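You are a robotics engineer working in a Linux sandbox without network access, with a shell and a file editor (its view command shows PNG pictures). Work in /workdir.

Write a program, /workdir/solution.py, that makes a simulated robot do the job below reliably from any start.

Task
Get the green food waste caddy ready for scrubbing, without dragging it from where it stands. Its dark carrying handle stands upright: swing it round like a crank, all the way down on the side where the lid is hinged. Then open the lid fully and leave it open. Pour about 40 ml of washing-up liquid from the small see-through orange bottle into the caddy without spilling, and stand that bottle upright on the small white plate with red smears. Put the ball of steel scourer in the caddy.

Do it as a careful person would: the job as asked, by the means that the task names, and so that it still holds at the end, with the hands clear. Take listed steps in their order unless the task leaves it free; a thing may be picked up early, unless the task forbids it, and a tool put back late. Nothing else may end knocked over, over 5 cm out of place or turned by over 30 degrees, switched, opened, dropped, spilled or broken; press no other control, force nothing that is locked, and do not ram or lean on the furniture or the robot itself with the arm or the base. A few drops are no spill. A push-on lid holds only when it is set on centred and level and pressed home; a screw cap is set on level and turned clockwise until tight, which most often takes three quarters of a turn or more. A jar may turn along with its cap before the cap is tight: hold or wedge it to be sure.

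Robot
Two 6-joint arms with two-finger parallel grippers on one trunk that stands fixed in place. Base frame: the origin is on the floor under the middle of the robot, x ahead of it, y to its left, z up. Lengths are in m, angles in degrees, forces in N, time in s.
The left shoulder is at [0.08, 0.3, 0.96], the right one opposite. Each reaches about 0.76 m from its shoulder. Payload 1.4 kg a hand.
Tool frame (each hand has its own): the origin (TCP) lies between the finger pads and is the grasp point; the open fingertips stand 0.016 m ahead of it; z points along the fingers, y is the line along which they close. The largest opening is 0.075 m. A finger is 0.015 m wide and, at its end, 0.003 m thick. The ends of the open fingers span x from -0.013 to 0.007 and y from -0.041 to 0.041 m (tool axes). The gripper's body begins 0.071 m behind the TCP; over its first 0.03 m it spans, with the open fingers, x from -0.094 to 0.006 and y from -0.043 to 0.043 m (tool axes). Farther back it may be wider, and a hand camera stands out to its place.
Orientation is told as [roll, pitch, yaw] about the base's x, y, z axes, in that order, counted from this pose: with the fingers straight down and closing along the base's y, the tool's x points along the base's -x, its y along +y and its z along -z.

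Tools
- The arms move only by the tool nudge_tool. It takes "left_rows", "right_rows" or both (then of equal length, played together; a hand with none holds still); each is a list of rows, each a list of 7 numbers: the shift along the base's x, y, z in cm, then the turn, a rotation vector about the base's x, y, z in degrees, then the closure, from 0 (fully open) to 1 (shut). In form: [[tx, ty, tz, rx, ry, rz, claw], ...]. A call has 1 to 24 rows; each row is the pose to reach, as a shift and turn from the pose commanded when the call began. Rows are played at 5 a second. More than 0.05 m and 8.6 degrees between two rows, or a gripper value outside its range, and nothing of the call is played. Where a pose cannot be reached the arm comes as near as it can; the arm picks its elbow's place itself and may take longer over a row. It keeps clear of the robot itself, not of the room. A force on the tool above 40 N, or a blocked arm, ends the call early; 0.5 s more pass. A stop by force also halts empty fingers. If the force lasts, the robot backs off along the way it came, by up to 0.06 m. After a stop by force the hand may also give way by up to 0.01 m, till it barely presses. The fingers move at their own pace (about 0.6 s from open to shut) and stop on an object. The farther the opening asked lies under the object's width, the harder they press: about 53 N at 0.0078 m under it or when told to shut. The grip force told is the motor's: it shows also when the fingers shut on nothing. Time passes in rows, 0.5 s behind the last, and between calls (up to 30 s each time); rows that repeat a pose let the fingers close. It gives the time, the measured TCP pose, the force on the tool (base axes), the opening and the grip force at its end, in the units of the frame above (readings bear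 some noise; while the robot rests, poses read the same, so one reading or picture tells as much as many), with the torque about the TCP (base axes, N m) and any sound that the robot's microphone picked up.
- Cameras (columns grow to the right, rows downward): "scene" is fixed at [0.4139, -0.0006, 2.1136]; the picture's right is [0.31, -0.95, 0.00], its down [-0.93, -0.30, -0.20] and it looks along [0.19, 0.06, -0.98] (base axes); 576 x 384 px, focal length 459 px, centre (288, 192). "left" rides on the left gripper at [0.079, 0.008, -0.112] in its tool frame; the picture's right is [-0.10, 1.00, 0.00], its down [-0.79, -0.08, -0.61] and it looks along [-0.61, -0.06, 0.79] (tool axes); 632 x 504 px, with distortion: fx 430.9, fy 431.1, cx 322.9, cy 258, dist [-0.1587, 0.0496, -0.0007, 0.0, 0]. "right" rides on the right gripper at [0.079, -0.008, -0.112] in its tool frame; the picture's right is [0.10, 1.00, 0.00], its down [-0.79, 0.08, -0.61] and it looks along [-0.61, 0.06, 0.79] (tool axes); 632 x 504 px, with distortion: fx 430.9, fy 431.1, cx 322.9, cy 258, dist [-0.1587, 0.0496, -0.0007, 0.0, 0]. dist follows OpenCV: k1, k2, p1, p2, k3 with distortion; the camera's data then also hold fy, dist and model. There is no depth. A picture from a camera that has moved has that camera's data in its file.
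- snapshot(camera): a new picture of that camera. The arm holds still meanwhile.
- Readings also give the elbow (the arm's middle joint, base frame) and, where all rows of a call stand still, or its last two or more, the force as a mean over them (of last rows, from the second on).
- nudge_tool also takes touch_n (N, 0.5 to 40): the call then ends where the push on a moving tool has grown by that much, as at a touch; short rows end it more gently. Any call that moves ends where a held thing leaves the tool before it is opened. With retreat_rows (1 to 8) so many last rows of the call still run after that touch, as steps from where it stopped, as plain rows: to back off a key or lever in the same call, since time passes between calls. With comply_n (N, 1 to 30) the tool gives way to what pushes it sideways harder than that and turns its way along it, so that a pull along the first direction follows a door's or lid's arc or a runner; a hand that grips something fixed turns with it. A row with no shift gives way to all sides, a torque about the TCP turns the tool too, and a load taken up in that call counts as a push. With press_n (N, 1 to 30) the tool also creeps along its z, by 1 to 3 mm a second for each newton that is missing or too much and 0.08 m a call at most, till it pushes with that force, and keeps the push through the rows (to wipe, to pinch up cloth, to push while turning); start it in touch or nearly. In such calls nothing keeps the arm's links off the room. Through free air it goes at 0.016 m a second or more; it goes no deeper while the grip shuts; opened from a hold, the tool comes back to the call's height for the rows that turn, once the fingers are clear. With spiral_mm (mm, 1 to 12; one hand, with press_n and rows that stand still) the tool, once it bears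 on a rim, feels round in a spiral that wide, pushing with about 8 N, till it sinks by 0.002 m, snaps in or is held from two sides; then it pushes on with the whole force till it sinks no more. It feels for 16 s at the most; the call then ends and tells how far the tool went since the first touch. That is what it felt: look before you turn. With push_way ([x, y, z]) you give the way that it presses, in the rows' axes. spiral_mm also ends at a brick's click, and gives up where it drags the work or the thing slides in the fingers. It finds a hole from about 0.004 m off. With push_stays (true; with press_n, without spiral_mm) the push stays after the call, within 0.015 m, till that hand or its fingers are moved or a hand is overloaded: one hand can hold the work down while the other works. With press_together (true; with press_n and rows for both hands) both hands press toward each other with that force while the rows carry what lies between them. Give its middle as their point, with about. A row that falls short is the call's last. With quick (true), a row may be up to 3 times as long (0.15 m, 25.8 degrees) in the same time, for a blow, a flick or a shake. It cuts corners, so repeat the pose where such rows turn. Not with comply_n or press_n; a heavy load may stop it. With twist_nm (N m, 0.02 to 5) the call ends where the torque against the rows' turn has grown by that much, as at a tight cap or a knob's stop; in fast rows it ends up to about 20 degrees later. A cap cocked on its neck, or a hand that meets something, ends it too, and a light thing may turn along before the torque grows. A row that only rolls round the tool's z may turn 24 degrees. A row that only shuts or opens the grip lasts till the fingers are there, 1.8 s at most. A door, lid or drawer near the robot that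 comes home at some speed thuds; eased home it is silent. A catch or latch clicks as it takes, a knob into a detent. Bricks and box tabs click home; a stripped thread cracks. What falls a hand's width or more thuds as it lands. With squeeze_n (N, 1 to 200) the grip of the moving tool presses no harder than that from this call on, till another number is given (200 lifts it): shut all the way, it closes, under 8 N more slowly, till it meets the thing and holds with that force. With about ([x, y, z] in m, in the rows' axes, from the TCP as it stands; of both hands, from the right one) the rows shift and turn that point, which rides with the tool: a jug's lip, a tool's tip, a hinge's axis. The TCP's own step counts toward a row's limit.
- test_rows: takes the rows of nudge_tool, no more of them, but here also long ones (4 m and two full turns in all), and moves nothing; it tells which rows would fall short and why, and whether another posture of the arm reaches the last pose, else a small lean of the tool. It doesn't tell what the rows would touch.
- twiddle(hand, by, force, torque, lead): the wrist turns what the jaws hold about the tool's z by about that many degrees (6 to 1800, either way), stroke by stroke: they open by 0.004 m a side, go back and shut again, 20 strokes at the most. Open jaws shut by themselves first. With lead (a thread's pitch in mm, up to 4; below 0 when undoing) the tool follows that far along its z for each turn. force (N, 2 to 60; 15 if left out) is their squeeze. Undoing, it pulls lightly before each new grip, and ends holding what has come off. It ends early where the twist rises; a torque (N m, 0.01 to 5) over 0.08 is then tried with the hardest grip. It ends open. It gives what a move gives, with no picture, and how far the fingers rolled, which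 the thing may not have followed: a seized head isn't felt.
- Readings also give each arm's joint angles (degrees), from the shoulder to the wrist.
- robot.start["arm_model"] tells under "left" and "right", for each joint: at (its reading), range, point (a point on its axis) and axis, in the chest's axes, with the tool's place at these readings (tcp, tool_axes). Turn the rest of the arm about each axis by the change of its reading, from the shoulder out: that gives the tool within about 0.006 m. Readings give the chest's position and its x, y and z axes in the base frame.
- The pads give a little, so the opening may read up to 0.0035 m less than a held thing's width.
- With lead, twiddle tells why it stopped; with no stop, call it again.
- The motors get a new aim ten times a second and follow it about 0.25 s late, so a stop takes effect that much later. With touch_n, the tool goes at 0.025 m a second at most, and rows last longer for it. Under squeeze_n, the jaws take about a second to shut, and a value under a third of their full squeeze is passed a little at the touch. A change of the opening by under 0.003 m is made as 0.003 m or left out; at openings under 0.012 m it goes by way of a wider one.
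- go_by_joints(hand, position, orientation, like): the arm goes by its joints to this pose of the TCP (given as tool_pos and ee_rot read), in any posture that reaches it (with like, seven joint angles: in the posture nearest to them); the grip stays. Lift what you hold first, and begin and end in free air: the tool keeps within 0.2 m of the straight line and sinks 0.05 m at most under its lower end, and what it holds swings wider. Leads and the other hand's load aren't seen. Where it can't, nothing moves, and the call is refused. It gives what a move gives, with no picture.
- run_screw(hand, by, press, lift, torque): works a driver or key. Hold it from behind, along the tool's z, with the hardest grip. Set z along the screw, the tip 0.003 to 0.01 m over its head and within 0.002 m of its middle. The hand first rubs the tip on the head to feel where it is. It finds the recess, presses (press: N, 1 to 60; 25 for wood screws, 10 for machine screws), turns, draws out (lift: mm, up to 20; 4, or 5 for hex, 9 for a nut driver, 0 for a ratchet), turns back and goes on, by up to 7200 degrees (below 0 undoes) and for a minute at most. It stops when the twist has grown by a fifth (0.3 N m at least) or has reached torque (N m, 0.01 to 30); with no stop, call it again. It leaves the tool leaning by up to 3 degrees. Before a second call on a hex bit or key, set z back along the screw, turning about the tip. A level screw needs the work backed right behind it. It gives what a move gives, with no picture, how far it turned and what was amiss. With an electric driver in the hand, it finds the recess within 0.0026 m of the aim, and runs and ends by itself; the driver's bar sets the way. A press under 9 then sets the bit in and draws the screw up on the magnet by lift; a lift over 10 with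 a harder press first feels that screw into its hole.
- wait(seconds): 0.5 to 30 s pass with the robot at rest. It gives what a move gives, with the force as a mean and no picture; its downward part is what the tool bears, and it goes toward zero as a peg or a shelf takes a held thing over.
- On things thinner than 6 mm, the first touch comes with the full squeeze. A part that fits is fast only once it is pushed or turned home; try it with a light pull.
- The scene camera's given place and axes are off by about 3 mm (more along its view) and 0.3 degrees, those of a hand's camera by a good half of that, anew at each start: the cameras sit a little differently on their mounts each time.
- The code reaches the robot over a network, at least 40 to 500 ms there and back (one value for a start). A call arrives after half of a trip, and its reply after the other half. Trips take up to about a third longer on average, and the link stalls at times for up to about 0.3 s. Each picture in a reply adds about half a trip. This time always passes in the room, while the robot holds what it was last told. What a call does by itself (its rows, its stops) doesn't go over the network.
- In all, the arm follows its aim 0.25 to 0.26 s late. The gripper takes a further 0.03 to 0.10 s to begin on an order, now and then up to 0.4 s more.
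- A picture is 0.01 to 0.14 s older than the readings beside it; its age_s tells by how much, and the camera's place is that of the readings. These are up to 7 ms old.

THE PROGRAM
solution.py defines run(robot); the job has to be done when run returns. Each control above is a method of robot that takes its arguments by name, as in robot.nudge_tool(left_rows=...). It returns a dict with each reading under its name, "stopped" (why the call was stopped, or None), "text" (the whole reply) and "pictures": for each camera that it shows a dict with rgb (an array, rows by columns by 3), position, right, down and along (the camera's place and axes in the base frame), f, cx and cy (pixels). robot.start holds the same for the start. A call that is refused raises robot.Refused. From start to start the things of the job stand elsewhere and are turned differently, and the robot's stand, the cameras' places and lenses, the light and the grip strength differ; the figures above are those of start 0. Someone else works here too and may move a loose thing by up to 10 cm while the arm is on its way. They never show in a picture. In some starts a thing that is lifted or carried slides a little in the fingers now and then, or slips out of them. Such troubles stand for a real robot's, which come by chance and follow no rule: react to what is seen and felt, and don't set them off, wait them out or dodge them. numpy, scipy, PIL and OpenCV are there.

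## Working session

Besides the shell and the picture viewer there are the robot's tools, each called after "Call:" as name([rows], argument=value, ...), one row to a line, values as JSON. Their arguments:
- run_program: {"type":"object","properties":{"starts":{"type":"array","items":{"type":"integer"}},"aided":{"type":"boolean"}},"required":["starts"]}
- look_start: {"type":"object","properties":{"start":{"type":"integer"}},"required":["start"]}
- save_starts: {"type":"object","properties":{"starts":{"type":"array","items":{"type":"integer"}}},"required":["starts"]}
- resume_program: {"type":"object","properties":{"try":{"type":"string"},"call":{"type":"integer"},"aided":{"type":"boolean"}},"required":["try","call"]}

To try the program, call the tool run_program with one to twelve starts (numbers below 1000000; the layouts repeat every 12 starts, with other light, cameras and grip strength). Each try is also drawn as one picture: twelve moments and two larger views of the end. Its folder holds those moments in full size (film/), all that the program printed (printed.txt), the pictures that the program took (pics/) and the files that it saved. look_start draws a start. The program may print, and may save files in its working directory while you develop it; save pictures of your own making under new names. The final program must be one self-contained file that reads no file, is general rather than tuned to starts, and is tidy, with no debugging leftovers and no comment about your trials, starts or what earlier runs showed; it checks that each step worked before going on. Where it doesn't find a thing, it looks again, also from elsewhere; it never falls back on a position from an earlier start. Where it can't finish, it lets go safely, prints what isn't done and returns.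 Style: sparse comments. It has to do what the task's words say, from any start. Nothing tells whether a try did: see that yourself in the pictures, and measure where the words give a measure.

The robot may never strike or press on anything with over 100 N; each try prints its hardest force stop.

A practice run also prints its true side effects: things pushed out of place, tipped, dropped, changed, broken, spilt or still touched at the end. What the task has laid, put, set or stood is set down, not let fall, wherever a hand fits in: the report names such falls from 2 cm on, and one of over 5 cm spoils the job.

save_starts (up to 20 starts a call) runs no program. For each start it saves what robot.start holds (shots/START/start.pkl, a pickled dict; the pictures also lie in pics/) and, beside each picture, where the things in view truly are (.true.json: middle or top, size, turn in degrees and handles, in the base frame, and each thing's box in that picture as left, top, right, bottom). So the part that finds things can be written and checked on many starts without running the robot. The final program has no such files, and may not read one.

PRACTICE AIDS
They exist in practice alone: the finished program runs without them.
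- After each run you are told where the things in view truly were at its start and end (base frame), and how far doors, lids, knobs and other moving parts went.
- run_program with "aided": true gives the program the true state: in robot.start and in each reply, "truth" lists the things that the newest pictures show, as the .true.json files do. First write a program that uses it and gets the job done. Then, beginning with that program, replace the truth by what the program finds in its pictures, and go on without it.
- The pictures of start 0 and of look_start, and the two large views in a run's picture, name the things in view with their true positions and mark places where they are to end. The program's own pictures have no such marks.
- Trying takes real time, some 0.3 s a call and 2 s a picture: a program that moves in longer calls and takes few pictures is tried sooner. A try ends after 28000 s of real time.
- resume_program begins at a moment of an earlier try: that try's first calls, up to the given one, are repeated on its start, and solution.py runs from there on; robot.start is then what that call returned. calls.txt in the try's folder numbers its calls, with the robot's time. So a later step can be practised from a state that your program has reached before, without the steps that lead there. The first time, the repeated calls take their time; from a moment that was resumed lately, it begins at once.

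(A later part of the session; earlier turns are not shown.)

```bash
cd /workdir && cat src/e_rig.py src/f_eye.py
```

```text
# ---------------------------------------------------------------- motion

ARM_DOUBT = np.diag(np.square([0.5, 0.6, 0.8, 2.6, 1.5, 2.3, 0.005, 0.005, 0.002]))
POSE_DOUBT = np.diag(np.square([0.004, 0.004, 0.004, 0.9, 0.9, 0.9]))
GIVE = np.array([26, 26, 26, 215, 215, 1300])
BOTTLE_WEIGHT = 3.4


class Rig:
    """Moves the hands to true poses.

    A hand lies off its reading by the `bias` of its joints, learnt from pictures, and by a `local` rest that holds for
    the place where it is; `slack` is how it trails its command.
    """

    def __init__(self, robot):
        self.robot, self.now = robot, robot.start
        self.world = World()
        self.cmd = {hand: self.read(hand) for hand in SIDE}
        self.claw = {hand: 0.0 for hand in SIDE}
        self.bias = {hand: np.zeros(9) for hand in SIDE}
        self.doubt = {hand: ARM_DOUBT for hand in SIDE}
        self.local = {hand: np.zeros(6) for hand in SIDE}
        self.slack = {hand: np.zeros(6) for hand in SIDE}
        self.push = {hand: np.zeros(3) for hand in SIDE}
        self.mount, self.holds = {}, {}
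        self.parked, self.sighted = set(), set()

    def read(self, hand):
        R = Rot.from_euler("xyz", self.now[hand + "_ee_rot"], degrees=True).as_matrix() @ np.diag([-1.0, 1, -1])
        return np.array(self.now[hand + "_tool_pos"], float), R

    def error(self, hand, p, R):
        return levers(hand, p, R) @ self.bias[hand] + self.local[hand]

    def true_pose(self, hand, p, R):
        error = self.error(hand, p, R)
        return p + error[:3], spin(error[3:]) @ R

    def pose(self, hand):
        return self.true_pose(hand, *self.read(hand))

    def gap(self, hand):
        return float(self.now[hand + "_finger_gap"])

    def grasps(self, hand):
        return self.claw[hand] == 1 and self.gap(hand) > 0.012

    def balls(self, hand):
        if hand in self.holds:
            return self.holds[hand].balls(hand)
        return (scourer_balls if self.grasps(hand) else hand_balls)(hand, self.gap(hand))

    def wait(self, seconds):
        self.now = self.robot.wait(seconds=float(np.clip(seconds, 0.5, 30)))

    def picture(self, camera):
        pic = self.robot.snapshot(camera=camera)["pictures"][camera]
        if camera == "scene":
            return View(pic)
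        if camera not in self.mount:
            self.mount[camera] = mount_of(hand_view(pic, camera, self.gap(camera), 0, lambda *pose: pose), self.gap(camera))
        return hand_view(pic, camera, self.gap(camera), self.mount[camera], lambda *pose: self.true_pose(camera, *pose))

    def pose_doubt(self, hand):
        L = levers(hand, *self.read(hand))
        return L @ self.doubt[hand] @ L.T + POSE_DOUBT

    def correct(self, hand, view, fit):
        """Takes a fit of something whose place is known as a measure of where the hand truly is."""
        (p, R), (p0, R0) = view.tool, view.read
        turn = spin(-fit.x[3:6])
        error = np.r_[p - turn @ fit.x[:3] - p0, rotvec(turn @ R @ R0.T)]
        L = levers(hand, p0, R0)
        if hand not in self.sighted:
            gain = self.doubt[hand] @ L.T @ np.linalg.inv(L @ self.doubt[hand] @ L.T + POSE_DOUBT + fit.doubt[:6, :6])
            self.bias[hand] = self.bias[hand] + gain @ (error - L @ self.bias[hand])
            self.doubt[hand] = 0.95 * (self.doubt[hand] - gain @ L @ self.doubt[hand]) + 0.05 * ARM_DOUBT
            self.sighted.add(hand)
        self.local[hand] = error - L @ self.bias[hand]

    def sag(self, hand, p, R):
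        """How the joints give under the bottle's weight, or the push that the hand is to exert."""
        L = levers(hand, p, R)[:, :6]
        return -L @ (GIVE * ((self.push[hand] + BOTTLE_WEIGHT * UP * (hand in self.holds)) @ L[:3]))

    def command_for(self, hand, p, R):
        """The command for a true pose; if that is out of reach, the hand leans about its fingertips."""
        error = self.error(hand, p, R)
        off = self.slack[hand] - self.sag(hand, p, R) - self.error(hand, p - error[:3], spin(-error[3:]) @ R)
        p, R = p + off[:3], spin(off[3:]) @ R
        if reach(hand, p, R)[0] > 0.7:
            return p, R
        tries = np.random.default_rng(0).normal(size=(3000, 6)) * np.linspace(0.1, 6, 3000)[:, None]
        Rs = spin(tries[:, 3:]) @ R
        ps = p + 0.016 * (R[:, 2] - Rs[..., 2]) + tries[:, :3] * 0.0006
        size = np.linalg.norm(tries * [2, 2, 2, 1, 1, 1], axis=1)
        k = np.argmin(size + 30 * np.maximum(0.7 - reach(hand, ps, Rs)[0], 0))
        return ps[k], Rs[k]

    def play(self, rows, **options):
        """Plays commanded poses; False if the robot stopped early."""
        for first in range(0, len(next(iter(rows.values()))), 24):
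            args = {}
            for hand, poses in rows.items():
                p0, R0 = self.cmd[hand]
                part = poses[first:first + 24]
                args[hand + "_rows"] = [[*map(float, 100 * (p - p0)), *map(float, rotvec(R @ R0.T)), self.claw[hand]] for p, R in part]
                self.cmd[hand] = part[-1]
            self.now = self.robot.nudge_tool(**args, **options)
            if self.now["stopped"] or "out of reach" in self.now["text"]:
                for hand in rows:
                    self.cmd[hand], self.slack[hand] = self.read(hand), np.zeros(6)
                return False
        return True

    def follow(self, paths, step=0.02, turn=6.0, **options):
        """Takes the hands through true poses, in rows of at most `step` m and `turn` degrees."""
        goals = {hand: [self.cmd[hand]] + [self.command_for(hand, p, R) for p, R in poses] for hand, poses in paths.items()}
        legs = {hand: np.array([np.r_[b[0] - a[0], rotvec(b[1] @ a[1].T)] for a, b in zip(g, g[1:])]) for hand, g in goals.items()}
        effort = np.max([np.maximum(np.linalg.norm(d[:, :3], axis=1) / step, np.linalg.norm(d[:, 3:], axis=1) / turn) for d in legs.values()], 0)
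        done = np.r_[0, np.cumsum(effort + 1e-6)]
        at = np.interp(np.linspace(0, done[-1], int(done[-1]) + 2)[1:], done, np.arange(len(done)))
        leg = np.minimum(at.astype(int), len(effort) - 1)
        self.parked -= set(paths)
        return self.play({hand: [(goals[hand][k][0] + f * legs[hand][k, :3], spin(f * legs[hand][k, 3:]) @ goals[hand][k][1])
                                 for k, f in zip(leg, at - leg)] for hand in paths}, **options)

    def move(self, paths, **options):
        if not self.follow(paths, **options):
            raise Failed("a move was stopped: %s" % (self.now["stopped"] or "out of reach"))

    def settle(self, goals, point=(0, 0, 0.016), within=0.001, tries=3, twist=True):
        """Takes up the slack till a point of each hand is where it should be."""
        for _ in range(tries):
            late = {}
            for hand, (p, R) in goals.items():
                q, S = self.pose(hand)
                miss, turn = p - q + (R - S) @ point, rotvec(R @ S.T)
                turn = turn * 0.7 * (twist and np.linalg.norm(turn) > 2)
                if np.linalg.norm(miss) > within or turn.any():
                    self.slack[hand] += np.r_[np.clip(miss, -0.012, 0.012), np.clip(turn, -3, 3)]
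                    self.slack[hand] = np.clip(self.slack[hand], -np.repeat([0.03, 6], 3), np.repeat([0.03, 6], 3))
                    late[hand] = [(p, R)]
            if not late:
                return
            self.move(late, step=0.01)

    def goto(self, hand, pose, step=0.015, **options):
        self.move({hand: [pose]}, step=step)
        self.settle({hand: pose}, **options)

    def grip(self, hand, gap, force=None):
        self.claw[hand] = float(1 - gap / OPEN)
        self.play({hand: [self.cmd[hand]] * 3}, **({"squeeze_n": force} if force else {}))

    def mind_arms(self):
        for hand in SIDE:
            p, R = self.pose(hand)
            _, elbow, wrist, joint, _ = reach(hand, p, R)
            self.world.arms[hand] = np.array([[*(p - 0.015 * R[:, 2]), 0.045], [*(p + R @ [-0.044, 0, -0.08]), 0.085], [*(p + R @ LENS), 0.025],
                                              [*joint, 0.08], [*wrist, 0.06], [*(wrist + elbow) / 2, 0.07]])

    def travel(self, hand, goal):
        self.mind_arms()
        balls, hold = self.balls(hand), self.holds.get(hand)
        p, R = self.pose(hand)
        if self.world.lack(hand, p[None, None], R[None, None], balls, want=0.02)[0, 0] > 1:
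            self.move({hand: escape_plan(self.world, hand, p, R, balls).poses()}, step=0.012)
        start = self.pose(hand)
        path = route(self.world, hand, start, goal, balls, hold)
        carried = self.slack[hand] - self.local[hand]
        self.local[hand], self.slack[hand] = np.zeros(6), np.zeros(6)
        self.sighted.discard(hand)
        fade = np.linspace(1, 0, len(path))[:, None] ** 2 * carried
        self.move({hand: [(p + off[:3], spin(off[3:]) @ R) for (p, R), off in zip(path, fade)]}, step=0.022 if hold else 0.035, turn=5.0 if hold else 7.0)

    def rest_pose(self, hand):
        if hand in self.holds:
            return self.holds[hand].tool(np.array([0.38, 0.42 * SIDE[hand], 1.05]), spin(15 * SIDE[hand] * UP))
        return np.array([0.24, 0.3 * SIDE[hand], 1.13]), aim([-25 * SIDE[hand], 47, 0])

    def park(self, *hands):
        for hand in hands:
            if hand not in self.parked:
                self.travel(hand, self.rest_pose(hand))
                self.parked.add(hand)
        self.mind_arms()

    def rise(self):
        """Up from beside the counter's edge to the rest poses."""
        paths = {}
        for hand in SIDE:
            x, y, z = self.read(hand)[0]
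            paths[hand] = [(np.array([min(x, 0.29), y, max(z, 1.0)]), aim([0, 85, 0])), self.rest_pose(hand)]
        self.move(paths, step=0.03, turn=7.0)
        self.parked = set(SIDE)
        self.mind_arms()


# ---------------------------------------------------------------- keeping track of things

FINDERS = {"plate": find_plate, "bottle": find_bottle, "scourer": find_scourer, "canister": find_canister}
STATES = [(0, 0), (22, 0), (-22, 0), (-HANDLE_DOWN, 0), (HANDLE_DOWN, 0), (HANDLE_DOWN, 72), (HANDLE_DOWN, 90), (HANDLE_DOWN, LID_OPEN)]
PLATE_WELL = 0.007 * UP


class Watcher(Rig):
    def __init__(self, robot):
        super().__init__(robot)
        self.unseen, self.windows, self.was_green = set(FINDERS), {}, None

    def sight(self, hand, view, shape, pose, own, spread, firm=True):
        """Lays a shape onto a picture of the hand's camera, None if it isn't there; a thing that stands firm corrects the hand's pose."""
        if hand in self.holds:
            hold, (p, R) = self.holds[hand], view.tool
            view.covers.append(p + (hold.foot + np.vstack([ROUND * 0.036, ROUND * 0.036 + 0.12 * UP]) @ hold.axes.T) @ R.T)
        fresh = hand not in self.sighted
        doubt = block_diag(self.pose_doubt(hand) if fresh else POSE_DOUBT, np.diag(np.square(spread) + 1e-14))
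        fit = None
        for sigmas in ((COARSE, (48, 36) + COARSE, FINE) if fresh else (FINE, COARSE)):
            fit = best(filter(None, [fit, Fit(view, shape, pose, doubt, sigmas, own, view.tool[0])]))
            if fit.support > 0.62:
                break
        if fit.support > 0.42 and fit.hits.sum() > 20 and fit.surprise < 7:
            if firm:
                self.correct(hand, view, fit)
            return fit

    def sight_caddy(self, hand, handle=1.0, lid=0.0, needed=True, firm=True):
        """`handle` and `lid` are how far each may be off its supposed angle."""
        world = self.world
        fit = self.sight(hand, self.picture(hand), caddy_shape, (world.origin, world.axes), (world.handle, world.lid), (handle, lid), firm)
        if needed and not fit:
            raise Failed("the caddy is not where it was")
        return fit

    def check_lid(self, hand, lid):
        """The lid must have come along with the hand to that angle, and the caddy must not."""
        self.world.lid = lid
        fit = self.sight_caddy(hand, lid=6, needed=False, firm=False)
        if not fit or fit.own[1] < 2 or np.linalg.norm(fit.x[:2]) > 0.012:
            self.world.lid = fit.own[1] if fit else 0.0
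            raise Failed("the lid did not come along")

    def sight_bottle(self, hand, needed=True):
        view, at = self.picture(hand), self.world.things["bottle"]
        fit = self.sight(hand, view, bottle_seen(view, at), (at, np.eye(3)), [0.075], [0.02])
        if needed and not fit:
            raise Failed("the bottle is not where it was")
        return fit

    def check_caddy(self):
        """An arm only hides green: if there is any where the last survey saw none, the caddy has moved."""
        scene = self.picture("scene")
        fresh = np.argwhere(green_mask(scene, 0.16) > self.was_green)[:, ::-1]
        far = 0.24 * scene.f / np.linalg.norm(self.world.origin - scene.at)
        if (np.linalg.norm(fresh - scene.pixels(self.world.origin + 0.15 * UP), axis=1) < far).sum() > 40:
            raise Failed("the caddy is not where it was")

    def lookouts(self, target):
        """Pictures of a place from the free hands, first from where they rest, then from nearer."""
        hands = [hand for hand in SIDE if not self.grasps(hand)]
        for hand in hands:
            self.park(hand)
            yield self.picture(hand)
        for hand in hands:
            plan = view_plan(self.world, hand, target, 0.3)
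            if plan.lack < 1:
                self.travel(hand, plan.poses()[0])
                view = self.picture(hand)
                self.park(hand)
                yield view

    def locate_caddy(self, scene):
        world = self.world

        def state(p, R):
            return best(Fit(scene, caddy_shape, (p, R), [0.005, 0.005, 0, 0, 0, 2, 6, 6], DISTANT, own, p) for own in STATES)

        fit = None if world.origin is None else state(world.origin, world.axes)
        if not fit or fit.support < 0.6:
            ways = find_caddy(scene, world.handle, world.lid)
            for view in () if ways else self.lookouts(np.array([0.58, 0.03, TOP + 0.1])):
                ways = find_caddy(view, world.handle, world.lid)
                if ways:
                    break
            if not ways:
                raise Failed("the caddy is not to be seen")
            margin = ways[0].evidence - ways[1].evidence
            if world.origin is None:
                world.origin, world.axes = ways[0].p, ways[0].R
            for view in self.lookouts(ways[0].p + 0.15 * UP) if margin < 7 else ():
                a, b = (Fit(view, lambda: caddy_shape(world.handle, world.lid), (way.p, way.R), [0.012] * 3 + [3] * 3, (36,) + COARSE, pivot=view.tool[0]) for way in ways)
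                margin += (a.evidence - b.evidence) / 2 * (max(a.support, b.support) > 0.5)
                if abs(margin) > 7:
                    break
            way = ways[int(margin < 0)]
            fit = best(filter(None, [fit, state(way.p, way.R)]))
        if fit.support < 0.42:
            raise Failed("the caddy is not to be seen standing")
        if np.linalg.norm(fit.p - world.origin) > 0.002 or np.linalg.norm(rotvec(fit.R @ world.axes.T)) > 1:
            world.origin, world.axes = fit.p, fit.R
        world.handle, world.lid = np.clip(fit.own, [-HANDLE_DOWN, 0], [HANDLE_DOWN, LID_OPEN]) * (np.abs(fit.own) > 12)

    def spy(self, name, view, *where):
        """Looks for a loose thing outside the caddy and notes its place."""
        world = self.world
        view.solids = [] if world.origin is None else [world.place(np.vstack(BODY))]
        at = FINDERS[name](view, *where)
        view.solids = []
        if at is not None:
            on_plate = name == "bottle" and np.linalg.norm(at - world.things.get("plate", 0)) < 0.08
            world.things[name] = at + on_plate * PLATE_WELL
        return at is not None

    def glance(self):
        """Notes where the scene camera shows the loose things, and which it doesn't show."""
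        scene = self.picture("scene")
        self.unseen = {name for name in FINDERS if name == "bottle" and self.holds or not self.spy(name, scene, *self.windows.get(name, ()))}
        return scene

    def survey(self):
        self.park(*SIDE)
        world, scene = self.world, self.glance()
        self.was_green = cv2.dilate(green_mask(scene, 0.07), np.ones((5, 5), np.uint8))
        if world.clutter is None:
            world.clutter = world.things.get("bottle")
        self.locate_caddy(scene)
        world.back = max(world.origin[0] + 0.15, -1 if world.clutter is None else world.clutter[0] + 0.1)

    def seek(self, name):
        """Whether a thing is to be seen: if the last survey missed it, the hands look for it."""
        world = self.world
        if name not in self.unseen:
            return True
        target = world.things.get(name, world.origin + [0, 0.22 if name == "scourer" else -0.25, 0])
        return any(self.spy(name, view) for view in self.lookouts(target))

    def locate(self, name):
        if not self.seek(name):
            raise Failed("the %s is not to be seen" % name)
        return self.world.things[name]

    def gauge(self, hand):
        """Notes how the bottle sits in the hand; gives how much is in it, and the turn that makes its seeming axes the true ones."""
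        for _ in range(3):
            view = self.picture(hand)
            fit, (p, R) = held_bottle(view, self.holds[hand]), view.tool
            if fit.support > 0.45:
                self.holds[hand], up = Hold((fit.p - p) @ R, R.T @ fit.R, gauged=True), upward(*fit.own[1:])
                return volume(fit.own[0], up), spin(np.degrees(np.cross(fit.R @ up, UP)))
            self.wait(3)
        raise Failed("the level in the bottle is not to be seen")
```

```bash
cd /workdir && cat src/g_job.py
```

```text
# ---------------------------------------------------------------- the job

DOSE, DOSE_SHORT = 40.0, 2.5
DWELL = 4.0
PINCH = 10.0


class Job(Watcher):
    def __init__(self, robot):
        super().__init__(robot)
        self.poured, self.tipped, self.late = 0.0, None, 0.5
        self.bottle_stands, self.scourer_in = False, False

    def swing_handle(self):
        world = self.world
        for end in (0,) if world.handle < -40 else (90, 55):
            plan = cheapest(fork_plan(world, hand, end) for hand in SIDE)
            if plan.lack < 1:
                break
        hand, poses = plan.hand, usable(plan, "swing the handle").poses()
        self.grip(hand, FORK)
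        self.travel(hand, poses[0])
        for pose in poses[1:3]:
            self.sight_caddy(hand)
            self.goto(hand, pose, within=0.002)
        for k in (4, 6):
            self.move({hand: poses[k - 1:k + 1]}, step=0.012, turn=5)
            world.handle = plan.turns[k] + (10 if plan.turns[k] > 45 else -10)
            self.sight_caddy(hand, handle=10, needed=False)
            self.settle({hand: poses[k]}, within=0.003, tries=1)
        self.slack[hand][2] = max(self.slack[hand][2], 0)
        self.move({hand: poses[7:9]}, step=0.012, turn=5)
        world.handle = HANDLE_DOWN if end else 0.0
        self.move({hand: poses[9:]}, step=0.015)

    def hook_lid(self, plan):
        world, hand, poses = self.world, plan.hand, plan.poses()
        self.grip(hand, OPEN)
        self.travel(hand, poses[0])
        self.sight_caddy(hand)
        for pose in (poses[1], (0.35 * poses[1][0] + 0.65 * poses[2][0], poses[2][1]), poses[2]):
            self.goto(hand, pose, step=0.008, point=plan.tip)
            self.sight_caddy(hand)
        self.goto(hand, poses[2], point=plan.tip)
        for first, last in ((3, 3), (4, 5), (6, 7), (8, 9), (10, 11), (12, 13)):
            self.move({hand: poses[first:last + 1]}, step=0.008, turn=4)
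            self.settle({hand: poses[last]}, point=plan.tip, within=0.002 if last < 4 else 0.004, tries=2)
            if last < 13:
                self.check_lid(hand, plan.lid[last])
        world.lid = LID_OPEN
        self.move({hand: poses[14:]}, step=0.015)

    def pinch_lid(self, plans):
        world = self.world

        def go(k, away=0.0, **options):
            goals = {plan.hand: (plan.p[k] - away * plan.inward, plan.R[k]) for plan in plans}
            self.move({hand: [pose] for hand, pose in goals.items()}, step=0.008, turn=4)
            self.settle(goals, **options)

        for plan in plans:
            self.grip(plan.hand, 0)
            self.travel(plan.hand, plan.poses()[0])
            self.sight_caddy(plan.hand)
        for k, away in ((1, 0), (2, 0.004)):
            go(k, away)
            for hand in SIDE:
                self.sight_caddy(hand)
        go(2, 0.0015)
        try:
            for force in (PINCH / 3, PINCH):
                self.push = {plan.hand: force * plan.inward for plan in plans}
                go(2, tries=0)
            away = np.mean([(plan.p[2] - self.pose(plan.hand)[0]) @ plan.inward for plan in plans])
            for k in range(3, 9):
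                go(k, away, within=0.004, tries=2, twist=False)
                if k < 8:
                    self.check_lid(plans[k % 2].hand, plans[0].lid[k])
            world.lid = LID_OPEN
        finally:
            self.push = {hand: np.zeros(3) for hand in SIDE}
            poses = {hand: self.pose(hand) for hand in SIDE}
            self.follow({plan.hand: [(poses[plan.hand][0] - 0.035 * plan.inward, poses[plan.hand][1])] for plan in plans}, step=0.008)

    def push_lid(self, plan):
        hand, poses = plan.hand, plan.poses()
        self.grip(hand, 0)
        self.travel(hand, poses[0])
        self.sight_caddy(hand, lid=3, needed=False)
        self.goto(hand, poses[1], within=0.003)
        self.move({hand: poses[2:5]}, step=0.006, turn=4)
        self.world.lid = LID_OPEN
        self.move({hand: poses[5:]}, step=0.015)

    def open_lid(self):
        world = self.world
        if world.lid > 45:
            return self.push_lid(usable(cheapest(push_plan(world, hand) for hand in SIDE), "push the lid"))
        hook = cheapest(hook_plan(world, hand) for hand in SIDE)
        if hook.lack > 0.65:
            pinch = [pinch_plan(world, hand, SIDE[hand] * np.sign(world.axes[1, 0])) for hand in SIDE]
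            if max(plan.lack for plan in pinch) < hook.lack:
                return self.pinch_lid([usable(plan, "lift the lid") for plan in pinch])
        self.hook_lid(usable(hook, "lift the lid"))

    def take_bottle(self, plan):
        world, hand, poses = self.world, plan.hand, usable(plan, "take the bottle").poses()
        self.grip(hand, OPEN)
        if plan.hold.by_neck:
            self.travel(hand, view_plan(world, hand, world.things["bottle"] + 0.06 * UP, 0.2).poses()[0])
            self.sight_bottle(hand)
        self.travel(hand, poses[0])
        for pose in poses[1:4]:
            self.sight_bottle(hand, needed=not plan.hold.by_neck)
            self.goto(hand, pose, step=0.01)
        self.grip(hand, 0, 35)
        if abs(self.gap(hand) - (0.022 if plan.hold.by_neck else 0.066)) > 0.008:
            self.grip(hand, OPEN)
            raise Failed("the fingers missed the bottle")
        self.holds[hand], self.bottle_stands = plan.hold, False
        self.taken_from = world.things.pop("bottle")
        self.goto(hand, poses[4], step=0.008, within=0.004, tries=1)

    def stand_bottle(self, hand, at):
        """Sets the bottle down on the counter at a spot, or on the plate if none is given."""
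        world, on_plate = self.world, at is None
        for _ in range(3):
            at = world.things["plate"] + PLATE_WELL if on_plate else at
            plan = usable(stand_plan(world, hand, self.holds[hand], at), "stand the bottle")
            self.travel(hand, plan.poses()[0])
            self.glance()
            if not on_plate or np.linalg.norm(world.things["plate"] + PLATE_WELL - at) < 0.012:
                break
        if not self.holds[hand].by_neck:
            self.wait(1)
            self.gauge(hand)
        p, R = self.holds[hand].tool(at, spin(plan.x[0] * UP))
        self.goto(hand, (p + 0.035 * UP, R), step=0.01, within=0.003, tries=2)
        self.goto(hand, (p + 0.012 * UP, R), step=0.01, within=0.002)
        for depth in (0.012, 0.018, 0.024, 0.03):
            before = self.pose(hand)[0][2]
            touched = not self.follow({hand: [(p - depth * UP, R)]}, step=0.003, touch_n=5)
            height = self.pose(hand)[0][2]
            if touched and height < p[2] + 0.005 or height > before - 0.001:
                break
        self.grip(hand, OPEN)
        del self.holds[hand]
        world.things["bottle"] = at
        off = self.pose(hand)[0] - plan.p[1]
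        self.move({hand: [(q + off, S) for q, S in plan.poses()[2:]]}, step=0.01)
        self.bottle_stands = bool(self.sight_bottle(hand, needed=False))

    def fetch(self, use):
        """Gives a hand that holds the bottle and is fit for a use; where it must first be set down for one, does that instead."""
        world = self.world
        if not self.holds:
            at = self.locate("bottle")
            grips = {hand: grip_plan(world, hand) for hand in SIDE}
            del world.things["bottle"]
            uses = {hand: use(hand, grips[hand].hold if grips[hand].lack < 1 else USUAL_HOLD) for hand in SIDE}
            world.things["bottle"] = at
            plan = min(grips.values(), key=lambda grip: grip.cost + uses[grip.hand].cost + 9 * (grip.lack > 1))
            self.take_bottle(plan if plan.lack < 1 else cheapest([plan] + [grip_plan(world, hand, True) for hand in SIDE]))
        (hand, hold), = self.holds.items()
        if hold.height < SHOULDER and use(hand, hold).lack < 1:
            return hand
        users = [user for user in SIDE if use(user, USUAL_HOLD).lack < 1]
        self.stand_bottle(hand, free_spot(world, hand, hold, users, self.taken_from))

    def tilt(self, hand, lean=np.eye(3)):
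        return angle(lean @ self.pose(hand)[1] @ self.holds[hand].axes[:, 2], UP)

    def tally(self, hand):
        """Reads the level, and books what has run out since the bottle was last tipped.

        That tells how freely it runs, unless the bottle has slid meanwhile: then the level is no surer than the reckoning.
        """
        self.wait(2)
        ml, lean = self.gauge(hand)
        if self.tipped:
            (before, lip, course), self.tipped = self.tipped, None
            offsets = np.arange(-2.5, 8, 0.1)
            print("round: model %.1f got %.1f ml %.1f brim %.1f late %.1f slid %.1f" % (outflow(before, course), before - ml, before, brim_tilt(before), self.late, 1e3 * np.linalg.norm(self.holds[hand].lip - lip)))
            if np.linalg.norm(self.holds[hand].lip - lip) > 0.0015:
                self.poured += (before - ml + outflow(before, course)) / 2
            else:
                self.poured += before - ml
                flows = outflow(before, [(tilt + offsets, seconds) for tilt, seconds in course]) + 0.01 * offsets
                self.late += np.interp(before - ml, flows, offsets)
        return ml, lean

    def tip(self, hand, tilted, lean, ml, want):
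        """Creeps up to the tilt at which a portion runs out and stays till it should have."""
        tilts = np.arange(50, 100, 0.1)
        peak = np.interp(want, outflow(ml, [(tilts, DWELL)]), tilts) - self.late
        asked, course = peak - 7 + self.tilt(hand) - self.tilt(hand, lean), []
        self.move({hand: tilted(*np.linspace(self.tilt(hand), asked, 5)[1:])}, turn=3)
        self.tipped = ml, self.holds[hand].lip, course
        for _ in range(14):
            asked += np.clip(0.8 * (peak - self.tilt(hand, lean)), 0, 3)
            began = self.now["time_s"]
            self.move({hand: tilted(asked)}, turn=4)
            course.append((self.tilt(hand, lean) + self.late, self.now["time_s"] - began))
            if outflow(ml, course + [(course[-1][0], 1.2 * course[-1][1])]) > want:
                break
        self.probe(hand, lean, course)
        course.append((course[-1][0], 0.7 * course[-1][1]))

    def pour(self):
        """Pours in portions, and reads the level after each."""
        world = self.world
        hand = self.fetch(lambda hand, hold: pour_plan(world, hand, hold, 52, 84))
        if not hand:
            return
        ml, _ = self.tally(hand)
        first, last, hold = brim_tilt(ml) - 25, brim_tilt(ml + self.poured - DOSE) + 3, self.holds[hand]
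        plan = usable(pour_plan(world, hand, hold, first, last), "pour")

        def tilted(*tilts):
            p, R = pour_poses(world, self.holds[hand], plan.x[None], np.minimum(tilts, last + 9), last)
            return list(zip(p[0], R[0]))

        self.travel(hand, tilted(first)[0])
        self.settle({hand: tilted(first)[0]}, within=0.006, tries=1)
        self.sight_caddy(hand, needed=False)
        for _ in range(7):
            self.goto(hand, tilted(first)[0], within=0.004, tries=2)
            self.check_caddy()
            ml, lean = self.tally(hand)
            self.probe(hand, lean, "tilted")
            due, slid = DOSE - self.poured, np.linalg.norm(self.holds[hand].lip - hold.lip)
            if due < DOSE_SHORT or slid > max(0.003, 0.017 * (1.1 - plan.lack)):
                return
            try:
                self.tip(hand, tilted, lean, ml, min(due, max(due * (0.75 if self.poured > 3 else 0.4), 12)))
            finally:
                self.follow({hand: tilted(*np.linspace(max(self.tilt(hand) - 6, first), first, 5))}, turn=4)

    def shelve(self):
        world = self.world
        at = self.locate("plate") + PLATE_WELL
        hand = self.fetch(lambda hand, hold: stand_plan(world, hand, hold, at))
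        if hand:
            self.stand_bottle(hand, None)

    def pick_scourer(self):
        world, planned = self.world, self.locate("scourer")
        plan = usable(cheapest(pick_plan(world, hand, planned + 0.012 * UP) for hand in SIDE), "take the scourer")
        hand, poses = plan.hand, plan.poses()
        self.grip(hand, OPEN)
        self.travel(hand, poses[0])
        for p, R in poses[1:3]:
            if not self.spy("scourer", self.picture(hand), world.things["scourer"], 0.04):
                raise Failed("the scourer is not where it was")
            shift = world.things["scourer"] - planned
            self.goto(hand, (p + shift, R), within=0.002, tries=2)
        self.grip(hand, 0, 15)
        if not self.grasps(hand):
            self.grip(hand, OPEN)
            raise Failed("the fingers missed the scourer")
        self.taken_from, self.scourer_in = world.things.pop("scourer"), False
        self.windows.clear()
        self.move({hand: [(poses[3][0] + shift, R)]})
        return hand

    def put_scourer(self):
        hand = next(filter(self.grasps, SIDE), None) or self.pick_scourer()
        poses = usable(drop_plan(self.world, hand), "reach into the caddy").poses()
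        self.travel(hand, poses[0])
        self.check_caddy()
        self.sight_caddy(hand, needed=False)
        self.move({hand: poses[1:2]}, step=0.01)
        self.goto(hand, poses[2], step=0.01, within=0.003)
        if not self.grasps(hand):
            raise Failed("the scourer slipped")
        self.grip(hand, OPEN)
        self.scourer_in, self.windows["scourer"] = True, (self.world.origin, 0.22)
        self.move({hand: poses[1::-1]}, step=0.012)

    def undone(self):
        """The steps that the last survey shows to be left, in their order."""
        world, things = self.world, self.world.things
        shelved = self.bottle_stands and np.linalg.norm(things.get("bottle", 9) - things.get("plate", 0)) < 0.04
        steps = [(world.handle > 85, "the handle is not down", self.swing_handle),
                 (world.lid > 100, "the lid is not open", self.open_lid),
                 (self.poured > DOSE - 2 * DOSE_SHORT, "the washing-up liquid is not poured", self.pour),
                 (shelved, "the bottle is not on the plate", self.shelve),
                 (self.scourer_in and "scourer" in self.unseen, "the scourer is not in the caddy", self.put_scourer)]
        return [step[1:] for step in steps if not step[0]]

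    def back_off(self):
        self.wait(0.5)
        self.holds = {hand: hold for hand, hold in self.holds.items() if self.grasps(hand)}
        self.glance()
        for hand in set(SIDE) - self.parked:
            self.mind_arms()
            p, R = self.pose(hand)
            liked = 0.03 * UP if self.grasps(hand) else -0.06 * R[:, 2]
            self.follow({hand: escape_plan(self.world, hand, p, R, self.balls(hand), liked).poses()}, step=0.01)

    def let_go(self):
        """Sets down what is still held, and clears the hands."""
        for hand in filter(self.grasps, SIDE):
            if hand in self.holds:
                self.stand_bottle(hand, free_spot(self.world, hand, self.holds[hand], SIDE, self.taken_from))
            else:
                poses = pick_plan(self.world, hand, self.taken_from + 0.014 * UP).poses()
                self.travel(hand, poses[3])
                self.goto(hand, poses[2], within=0.003)
                self.grip(hand, OPEN)
                self.move({hand: poses[1::-1]})
        self.park(*SIDE)

    def attempt(self, action):
        try:
            action()
            return True
        except (Failed, self.robot.Refused) as trouble:
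            print("Trouble:", trouble)
            try:
                self.back_off()
            except (Failed, self.robot.Refused):
                pass
            return False

    def work(self):
        tries, pouring = [], False
        while max(map(tries.count, tries), default=0) < 5:
            if not pouring and not self.attempt(self.survey):
                tries.append(self.survey)
            elif self.undone():
                step = self.undone()[0][1]
                tries.append((step, self.poured // 4))
                pouring = self.attempt(step) and step == self.pour and bool(self.holds)
            else:
                break
        else:
            any(self.attempt(self.let_go) for _ in range(2))
            self.attempt(self.survey)
        for what, _ in self.undone():
            print("Not done:", what)
        print("About %.0f ml poured." % self.poured)


def run(robot):
    job = Job(robot)
    job.attempt(job.rise)
    job.work()
```

```bash
cd /workdir && cat dev/dbg.py dev/r2.py dev/r3.py dev/r4.py dev/cad.py dev/show.sh dev/mont.py; cat t2.py; cat dev/feas.py; ls
```

```text
from PIL import Image
import time
np.set_printoptions(suppress=True, precision=1, linewidth=220)
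MM = np.array([1e3, 1e3, 1e3, 1, 1, 1])
_n = [0]
def save_fit(view, fit, tag):
    im = (255 * (np.clip(view.img, 0, 255) / 255) ** .7).astype(np.uint8)
    if fit is not None and hasattr(fit, "px"):
        for a, k in zip(fit.px, fit.hits): cv2.circle(im, tuple(int(q) for q in np.round(a)), 1, (255, 0, 0) if k > .3 else (0, 0, 255), -1)
    _n[0] += 1
    Image.fromarray(im[::-1, ::-1] if view.covers else im).save("fit%03d_%s.jpg" % (_n[0], tag), quality=88)
_best = best
_last = [None, None]
def best(fits):
    f = _best(fits); _last[0] = f; return f
_pic = Rig.picture
def picture(self, camera):
    _last[1] = _pic(self, camera); return _last[1]
Rig.picture = picture
_sight = Watcher.sight
def sight(self, hand, view, shape, *a, **k):
    if shape is not caddy_shape: shape.__name__ = "bot"
    r = _sight(self, hand, view, shape, *a, **k); f = _last[0]; save_fit(_last[1], f, hand[0] + shape.__name__[:3])
    print("#%d t%.0f %s %s %s sup %.2f n %d surp %.1f x %s own %s sd %s" % (_n[0], self.now["time_s"], hand[0], shape.__name__[:3], "ok" if r else "NO", f.support, len(f.hits), f.surprise, f.x[:6] * MM, f.own * (1e3 if len(f.own) == 1 else 1), 1e3 * np.sqrt(np.diag(f.doubt))[:3]))
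    return r
Watcher.sight = sight
_held = [None]; _hb = held_bottle
def held_bottle(*a):
    _held[0] = _hb(*a); return _held[0]
_gauge = Watcher.gauge
def gauge(self, hand):
    try: return _gauge(self, hand)
    finally:
        f = _held[0]; save_fit(_last[1], f, hand[0] + "gau")
        print("#%d t%.0f gauge sup %.2f tcp %s lev %.1f ml %.1f tilt %.1f (thought %.1f) gap %.1f" % (_n[0], self.now["time_s"], f.support, np.r_[1e3 * (f.pivot - f.p) @ f.R, np.degrees(np.arcsin(-f.R[:, 2] @ _last[1].tool[1][:, 2]))], 1e3 * f.own[0], volume(f.own[0], upward(*f.own[1:])), angle(upward(*f.own[1:]), UP), angle(f.R[:, 2], UP), 1e3 * self.gap(hand)))
Watcher.gauge = gauge
_glance = Watcher.glance
def glance(self):
    r = _glance(self)
    print("  glance", {k[:3]: (1e3 * v[:2]).round().astype(int).tolist() for k, v in self.world.things.items() if k not in self.unseen})
    return r
Watcher.glance = glance
_survey = Watcher.survey
def survey(self, *a):
    try: _survey(self, *a)
    finally:
        w = self.world; f = _last[0]; save_fit(_last[1], f, "scene")
        print("#%d t%.0f survey sup %.2f cad %s yaw %.1f own %s" % (_n[0], self.now["time_s"], f.support, 1e3 * w.origin[:2], rotvec(w.axes)[2], f.own))
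Watcher.survey = survey
_cheap = cheapest
def cheapest(plans):
    p = _cheap(plans); return p
_init = Plan.__init__
def init(self, world, hand, way, *a, **k):
    _init(self, world, hand, way, *a, **k); self.name = way.__qualname__.split(".")[0]
    PLANS.append("%s %s %.2f" % (self.name[:-5], hand[0], self.lack))
PLANS = []
Plan.__init__ = init
_travel = Rig.travel
def travel(self, hand, *a, **k):
    if PLANS: print("plans:", "; ".join(PLANS)); PLANS.clear()
    _travel(self, hand, *a, **k)
Rig.travel = travel
_play = Rig.play
def play(self, rows, **o):
    r = _play(self, rows, **o)
    if not r: print("STOP t%.0f" % self.now["time_s"], (self.now["stopped"] or "")[:90], [l for l in self.now["text"].split("\n") if "reach" in l])
    if self.now.get("heard"): print("heard t%.0f" % self.now["time_s"], self.now["heard"])
    return r
Rig.play = play

import builtins
_log = open("log.txt", "w")
_short = []
def print(*a):
    line = " ".join(str(x) for x in a); _log.write(line + "\n"); _log.flush()
    if line.startswith(("Trouble", "Not done", "About")): builtins.print(line)

import pickle, os
def probe(self, hand, lean, what):
    true = [t.get("tilt") for t in self.now.get("truth") or [] if t["name"].startswith("washing")]
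    print("  probe true", true, "seeming %.1f leaned %.1f" % (self.tilt(hand), self.tilt(hand, lean)), what if isinstance(what, str) else "course " + " ".join("%.1f/%.1f" % c for c in what))
Job.probe = probe
class Spy:
    def __init__(self, robot, job): self.r, self.job, self.n, self.states = robot, job, 0, {}; self.start, self.Refused = robot.start, robot.Refused
    def __getattr__(self, name):
        def call(**k):
            d = {a: b for a, b in self.job.__dict__.items() if a not in ("robot", "now", "world", "holds", "was_green")}
            self.states[self.n + 1] = pickle.dumps((d, self.job.world.__dict__, {h: (v.foot, v.axes, v.gauged) for h, v in self.job.holds.items()}))
            r = getattr(self.r, name)(**k); self.n += 1
            if name != "snapshot":
                hs = [h for h in SIDE if h + "_rows" in k]
                _calls.write("%d %.1f %s %s\n" % (self.n, r["time_s"], name, " ".join("%s n%d cmd %s %s read %s %s F %s gap %.1f" % (h[0], len(k[h + "_rows"]), (1e3 * self.job.cmd[h][0]).round(), angles_of(self.job.cmd[h][1]), (1e3 * np.array(r[h + "_tool_pos"])).round(), angles_of(Rot.from_euler("xyz", r[h + "_ee_rot"], degrees=True).as_matrix() @ np.diag([-1.0, 1, -1])), r[h + "_contact_force"], 1e3 * r[h + "_finger_gap"]) for h in hs)))
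            else:
                _calls.write("%d snap %s #%d\n" % (self.n, k["camera"], _n[0] + 1))
                for t in r.get("truth") or []:
                    if "caddy" in t["name"]: _calls.write("   true %s %s\n" % (t["name"][:16], {a: b for a, b in t.items() if a not in ("name", "box", "size", "handles")}))
            _calls.flush()
            return r
        return call
_calls = open("moves.txt", "w")
_jinit = Job.__init__
JOBS = []
def jinit(self, robot):
    _jinit(self, robot); self.robot = Spy(robot, self); JOBS.append(self)
Job.__init__ = jinit
def resume(robot, run, call):
    j = Job(robot); j.robot.n = call
    d, w, h = pickle.loads(pickle.load(open("/workdir/runs/%s/states.pkl" % run, "rb"))[call + 1 if RESUME_NEXT else call])
    cmd = pickle.loads(pickle.load(open("/workdir/runs/%s/states.pkl" % run, "rb"))[call])[0]
    j.__dict__.update(d); j.cmd, j.claw = cmd["cmd"], cmd["claw"]; j.world.__dict__.update(w); j.holds = {k: Hold(*v) for k, v in h.items()}
    j.was_green = np.ones((384, 576), np.uint8)
    return j
RESUME_NEXT = False
main = run
def run(robot):
    try: main(robot)
    finally: pickle.dump(JOBS[-1].robot.states, open("states.pkl", "wb"))
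def main(robot):
    j = Job(robot); j.parked = set(SIDE); j.world.handle, j.world.lid = 94., 108.; j.mind_arms()
    j.work()
def main(robot):
    j = resume(robot, "024_start66", 47); w = j.world; h = "left"
    inward, side = w.axes[:, 1], w.axes[:, 0]
    c0, R0 = j.cmd[h]; p0 = j.read(h)[0]
    def go(tag, *steps):
        j.play({h: [(c0 + 1e-3 * (a * inward + b * side + c * UP), R0) for a, b, c in steps]})
        r = j.robot.snapshot(camera=h)
        t = {t["name"]: t for t in r["truth"]}
        lid = t["food waste caddy lid"]
        builtins.print(tag, steps[-1], "hand", 1e3 * (j.read(h)[0] - p0) @ w.axes[:, [1, 0, 2]], "lid", lid["now"], "pivot", 1e3 * (np.array(lid["pivot"]) - w.origin) @ w.axes[:, [1, 0, 2]], "tilt", t["food waste caddy"]["tilt"], t["food waste caddy"]["yaw"])
    go("start", (0, 0, 0))
    go("A", (5, 0, 0), (10, 0, 0))
    go("A", (15, 0, 0))
    go("back", (8, 0, 0), (0, 0, 0))
    go("saw", (2, 7, 0), (4, 14, 0))
    go("saw", (6, 7, 0), (8, 0, 0), (10, -7, 0), (12, -14, 0))
    go("saw", (13, -7, 0), (14, 0, 0))
_und = Job.undone
Job.undone = lambda self: [s for s in _und(self) if "handle" in s[0] or "lid" in s[0]]
import sys,re
# cad.py run first last : log lines with true caddy pose
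run=sys.argv[1]; a,b=int(sys.argv[2]),int(sys.argv[3]); T={}; n=0
for l in open(f'/workdir/runs/{run}/moves.txt'):
    m=re.match(r'(\d+) snap \w+ #(\d+)',l)
    if m: n=int(m.group(2)); T[n]={'call':m.group(1)}
    elif l.startswith('   true'):
        d=eval(l[l.index('{'):])
        if 'yaw' in d: T[n]['c']='%d,%d y%d t%d'%(round(1e3*d['centre'][0]),round(1e3*d['centre'][1]),d['yaw'],d['tilt'])
        elif d['shut_open'][0]==0: T[n]['lid']=d['now']
for l in open(f'/workdir/runs/{run}/log.txt'):
    m=re.match(r'#(\d+) ',l)
    if m: n=int(m.group(1))
    if a<=n<=b and 'glance' not in l:
        l=re.sub(r' +',' ',re.sub(r' sd \[.*| surp [\d.]+','',l.rstrip()))[:140]
        print(l, '|| c%s %s lid %s'%(T.get(n,{}).get('call'),T.get(n,{}).get('c'),T.get(n,{}).get('lid')) if m else '')
#!/bin/sh
# show.sh run from to : compact log
grep -v glance /workdir/runs/$1/log.txt | sed 's/ sd \[.*//; s/  */ /g' | cut -c1-${4:-170} | sed -n "${2:-1},${3:-999}p"
import sys,glob
from PIL import Image, ImageDraw
# usage: mont.py cols scale files...
cols=int(sys.argv[1]); sc=float(sys.argv[2]); fs=sys.argv[3:]
ims=[]
for f in fs:
    im=Image.open(f).convert('RGB')
    if ('left' in f or 'right' in f) and 'pics' in f: im=im.rotate(180)
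    im=im.resize((int(im.width*sc),int(im.height*sc)),Image.BICUBIC)
    ImageDraw.Draw(im).text((3,3),'/'.join(f.split('/')[-3::2]),fill=(255,255,0)); ims.append(im)
w=max(i.width for i in ims);h=max(i.height for i in ims)
W=Image.new('RGB',(w*cols,h*((len(ims)+cols-1)//cols)))
for k,i in enumerate(ims): W.paste(i,(w*(k%cols),h*(k//cols)))
W.save('/workdir/m.png')
import sys
src=open('/workdir/dev/feas.py').read(); exec(src[:src.index("if __name__")])
for i in eval(sys.argv[1]):
    w,b,pl,s=mk(L[i]); w.handle=94.; t=time.time()
    hk=[cheapest(hook_plan(w,h) for h in SIDE) for _ in range(2)]
    pp=[pinch_plan(w,h,SIDE[h]*np.sign(w.axes[1,0])) for h in SIDE]
    print(i,'hook',[(p.hand[0],round(p.lack,2)) for p in hk],hk[0].x[:4],'pinch',[round(p.lack,2) for p in pp], [p.x for p in pp] if max(p.lack for p in pp)<1.3 else '','%.0fs'%(time.time()-t),flush=True)
import sys,time
exec(''.join(open(f'/workdir/src/{f}.py').read() for f in ('a_kin','b_vis','c_world','d_ways')))
np.set_printoptions(precision=3,suppress=True,linewidth=200)
L=[(.691,.137,-39,.638,-.152,.454,-.181,.516,.335),(.527,.021,163,.65,-.192,.467,-.234,.511,.192),(.678,.025,119,.657,-.205,.459,-.243,.524,.172),(.544,.055,105,.659,-.207,.456,-.239,.569,.271),(.597,0,-118,.643,-.289,.448,-.252,.501,.257),(.516,.024,177,.588,-.332,.43,-.3,.395,.235),(.634,-.008,-54,.814,-.249,.597,-.284,.584,.192),(.629,.09,72,.603,-.241,.418,-.187,.544,.264),(.56,.049,29,.737,-.237,.539,-.237,.486,.272),(.507,-.014,155,.661,-.263,.489,-.278,.539,.193),(.505,.094,163,.599,-.195,.43,-.2,.48,.323),(.512,.016,-6,.587,-.231,.419,-.277,.492,.201)]
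def mk(l):
    w=World(); w.origin=np.array([l[0],l[1],TOP]); w.axes=spin([0,0,l[2]])
    b,pl,s=(np.array([l[i],l[i+1],TOP]) for i in (3,5,7))
    w.things={'bottle':b,'plate':pl,'scourer':s,'canister':b+[.12,.06,0]}
    w.back=max(l[0]+.15,l[3]+.1)
    for h in SIDE: w.arms[h]=np.array([[.19,.3*SIDE[h],1.17,.09],[.16,.3*SIDE[h],1.28,.09]])
    return w,b,pl,s
if __name__=='__main__':
  what=sys.argv[1]
  for i,l in enumerate(L):
    w,b,pl,s=mk(l); t=time.time(); print('--',i,l[:3])
    def show(n,p): print('  ',n,p.hand,'lack %.2f cost %.2f'%(p.lack,p.cost),p.x,'%.1fs'%(time.time()-t))
    if 'f' in what:
        for h in SIDE: show('fork',fork_plan(w,h,96))
        show('fork55',cheapest(fork_plan(w,h,55) for h in SIDE))
    w.handle=94.
    if 'h' in what:
        show('hook',cheapest(hook_plan(w,h) for h in SIDE))
        for h in SIDE: show('pinch',pinch_plan(w,h,SIDE[h]*np.sign(w.axes[1,0])))
    w.lid=108.
    if 'b' in what:
        for h in SIDE: show('grip',grip_plan(w,h))
        show('neck',grip_plan(w,'right',True)); del w.things['bottle']
        R=aim([0,20,0]); hold=Hold(np.array([0,0,-.066])@R,R.T)
        for h in SIDE: show('pour',pour_plan(w,h,hold,55,85)); show('stand',stand_plan(w,h,hold,pl+[0,0,.008]))
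    if 's' in what:
        show('pick',pick_plan(w,'left',s+[0,0,.012])); del w.things['scourer']; show('drop',drop_plan(w,'left'))
__pycache__
build.sh
dev
kin0.py
m.png
m1.png
m2.png
o1.txt
o2.txt
pics
runs
shots
solution.py
src
src_015
src_022
src_023
start0
t.py
t2.py
tab.py
```

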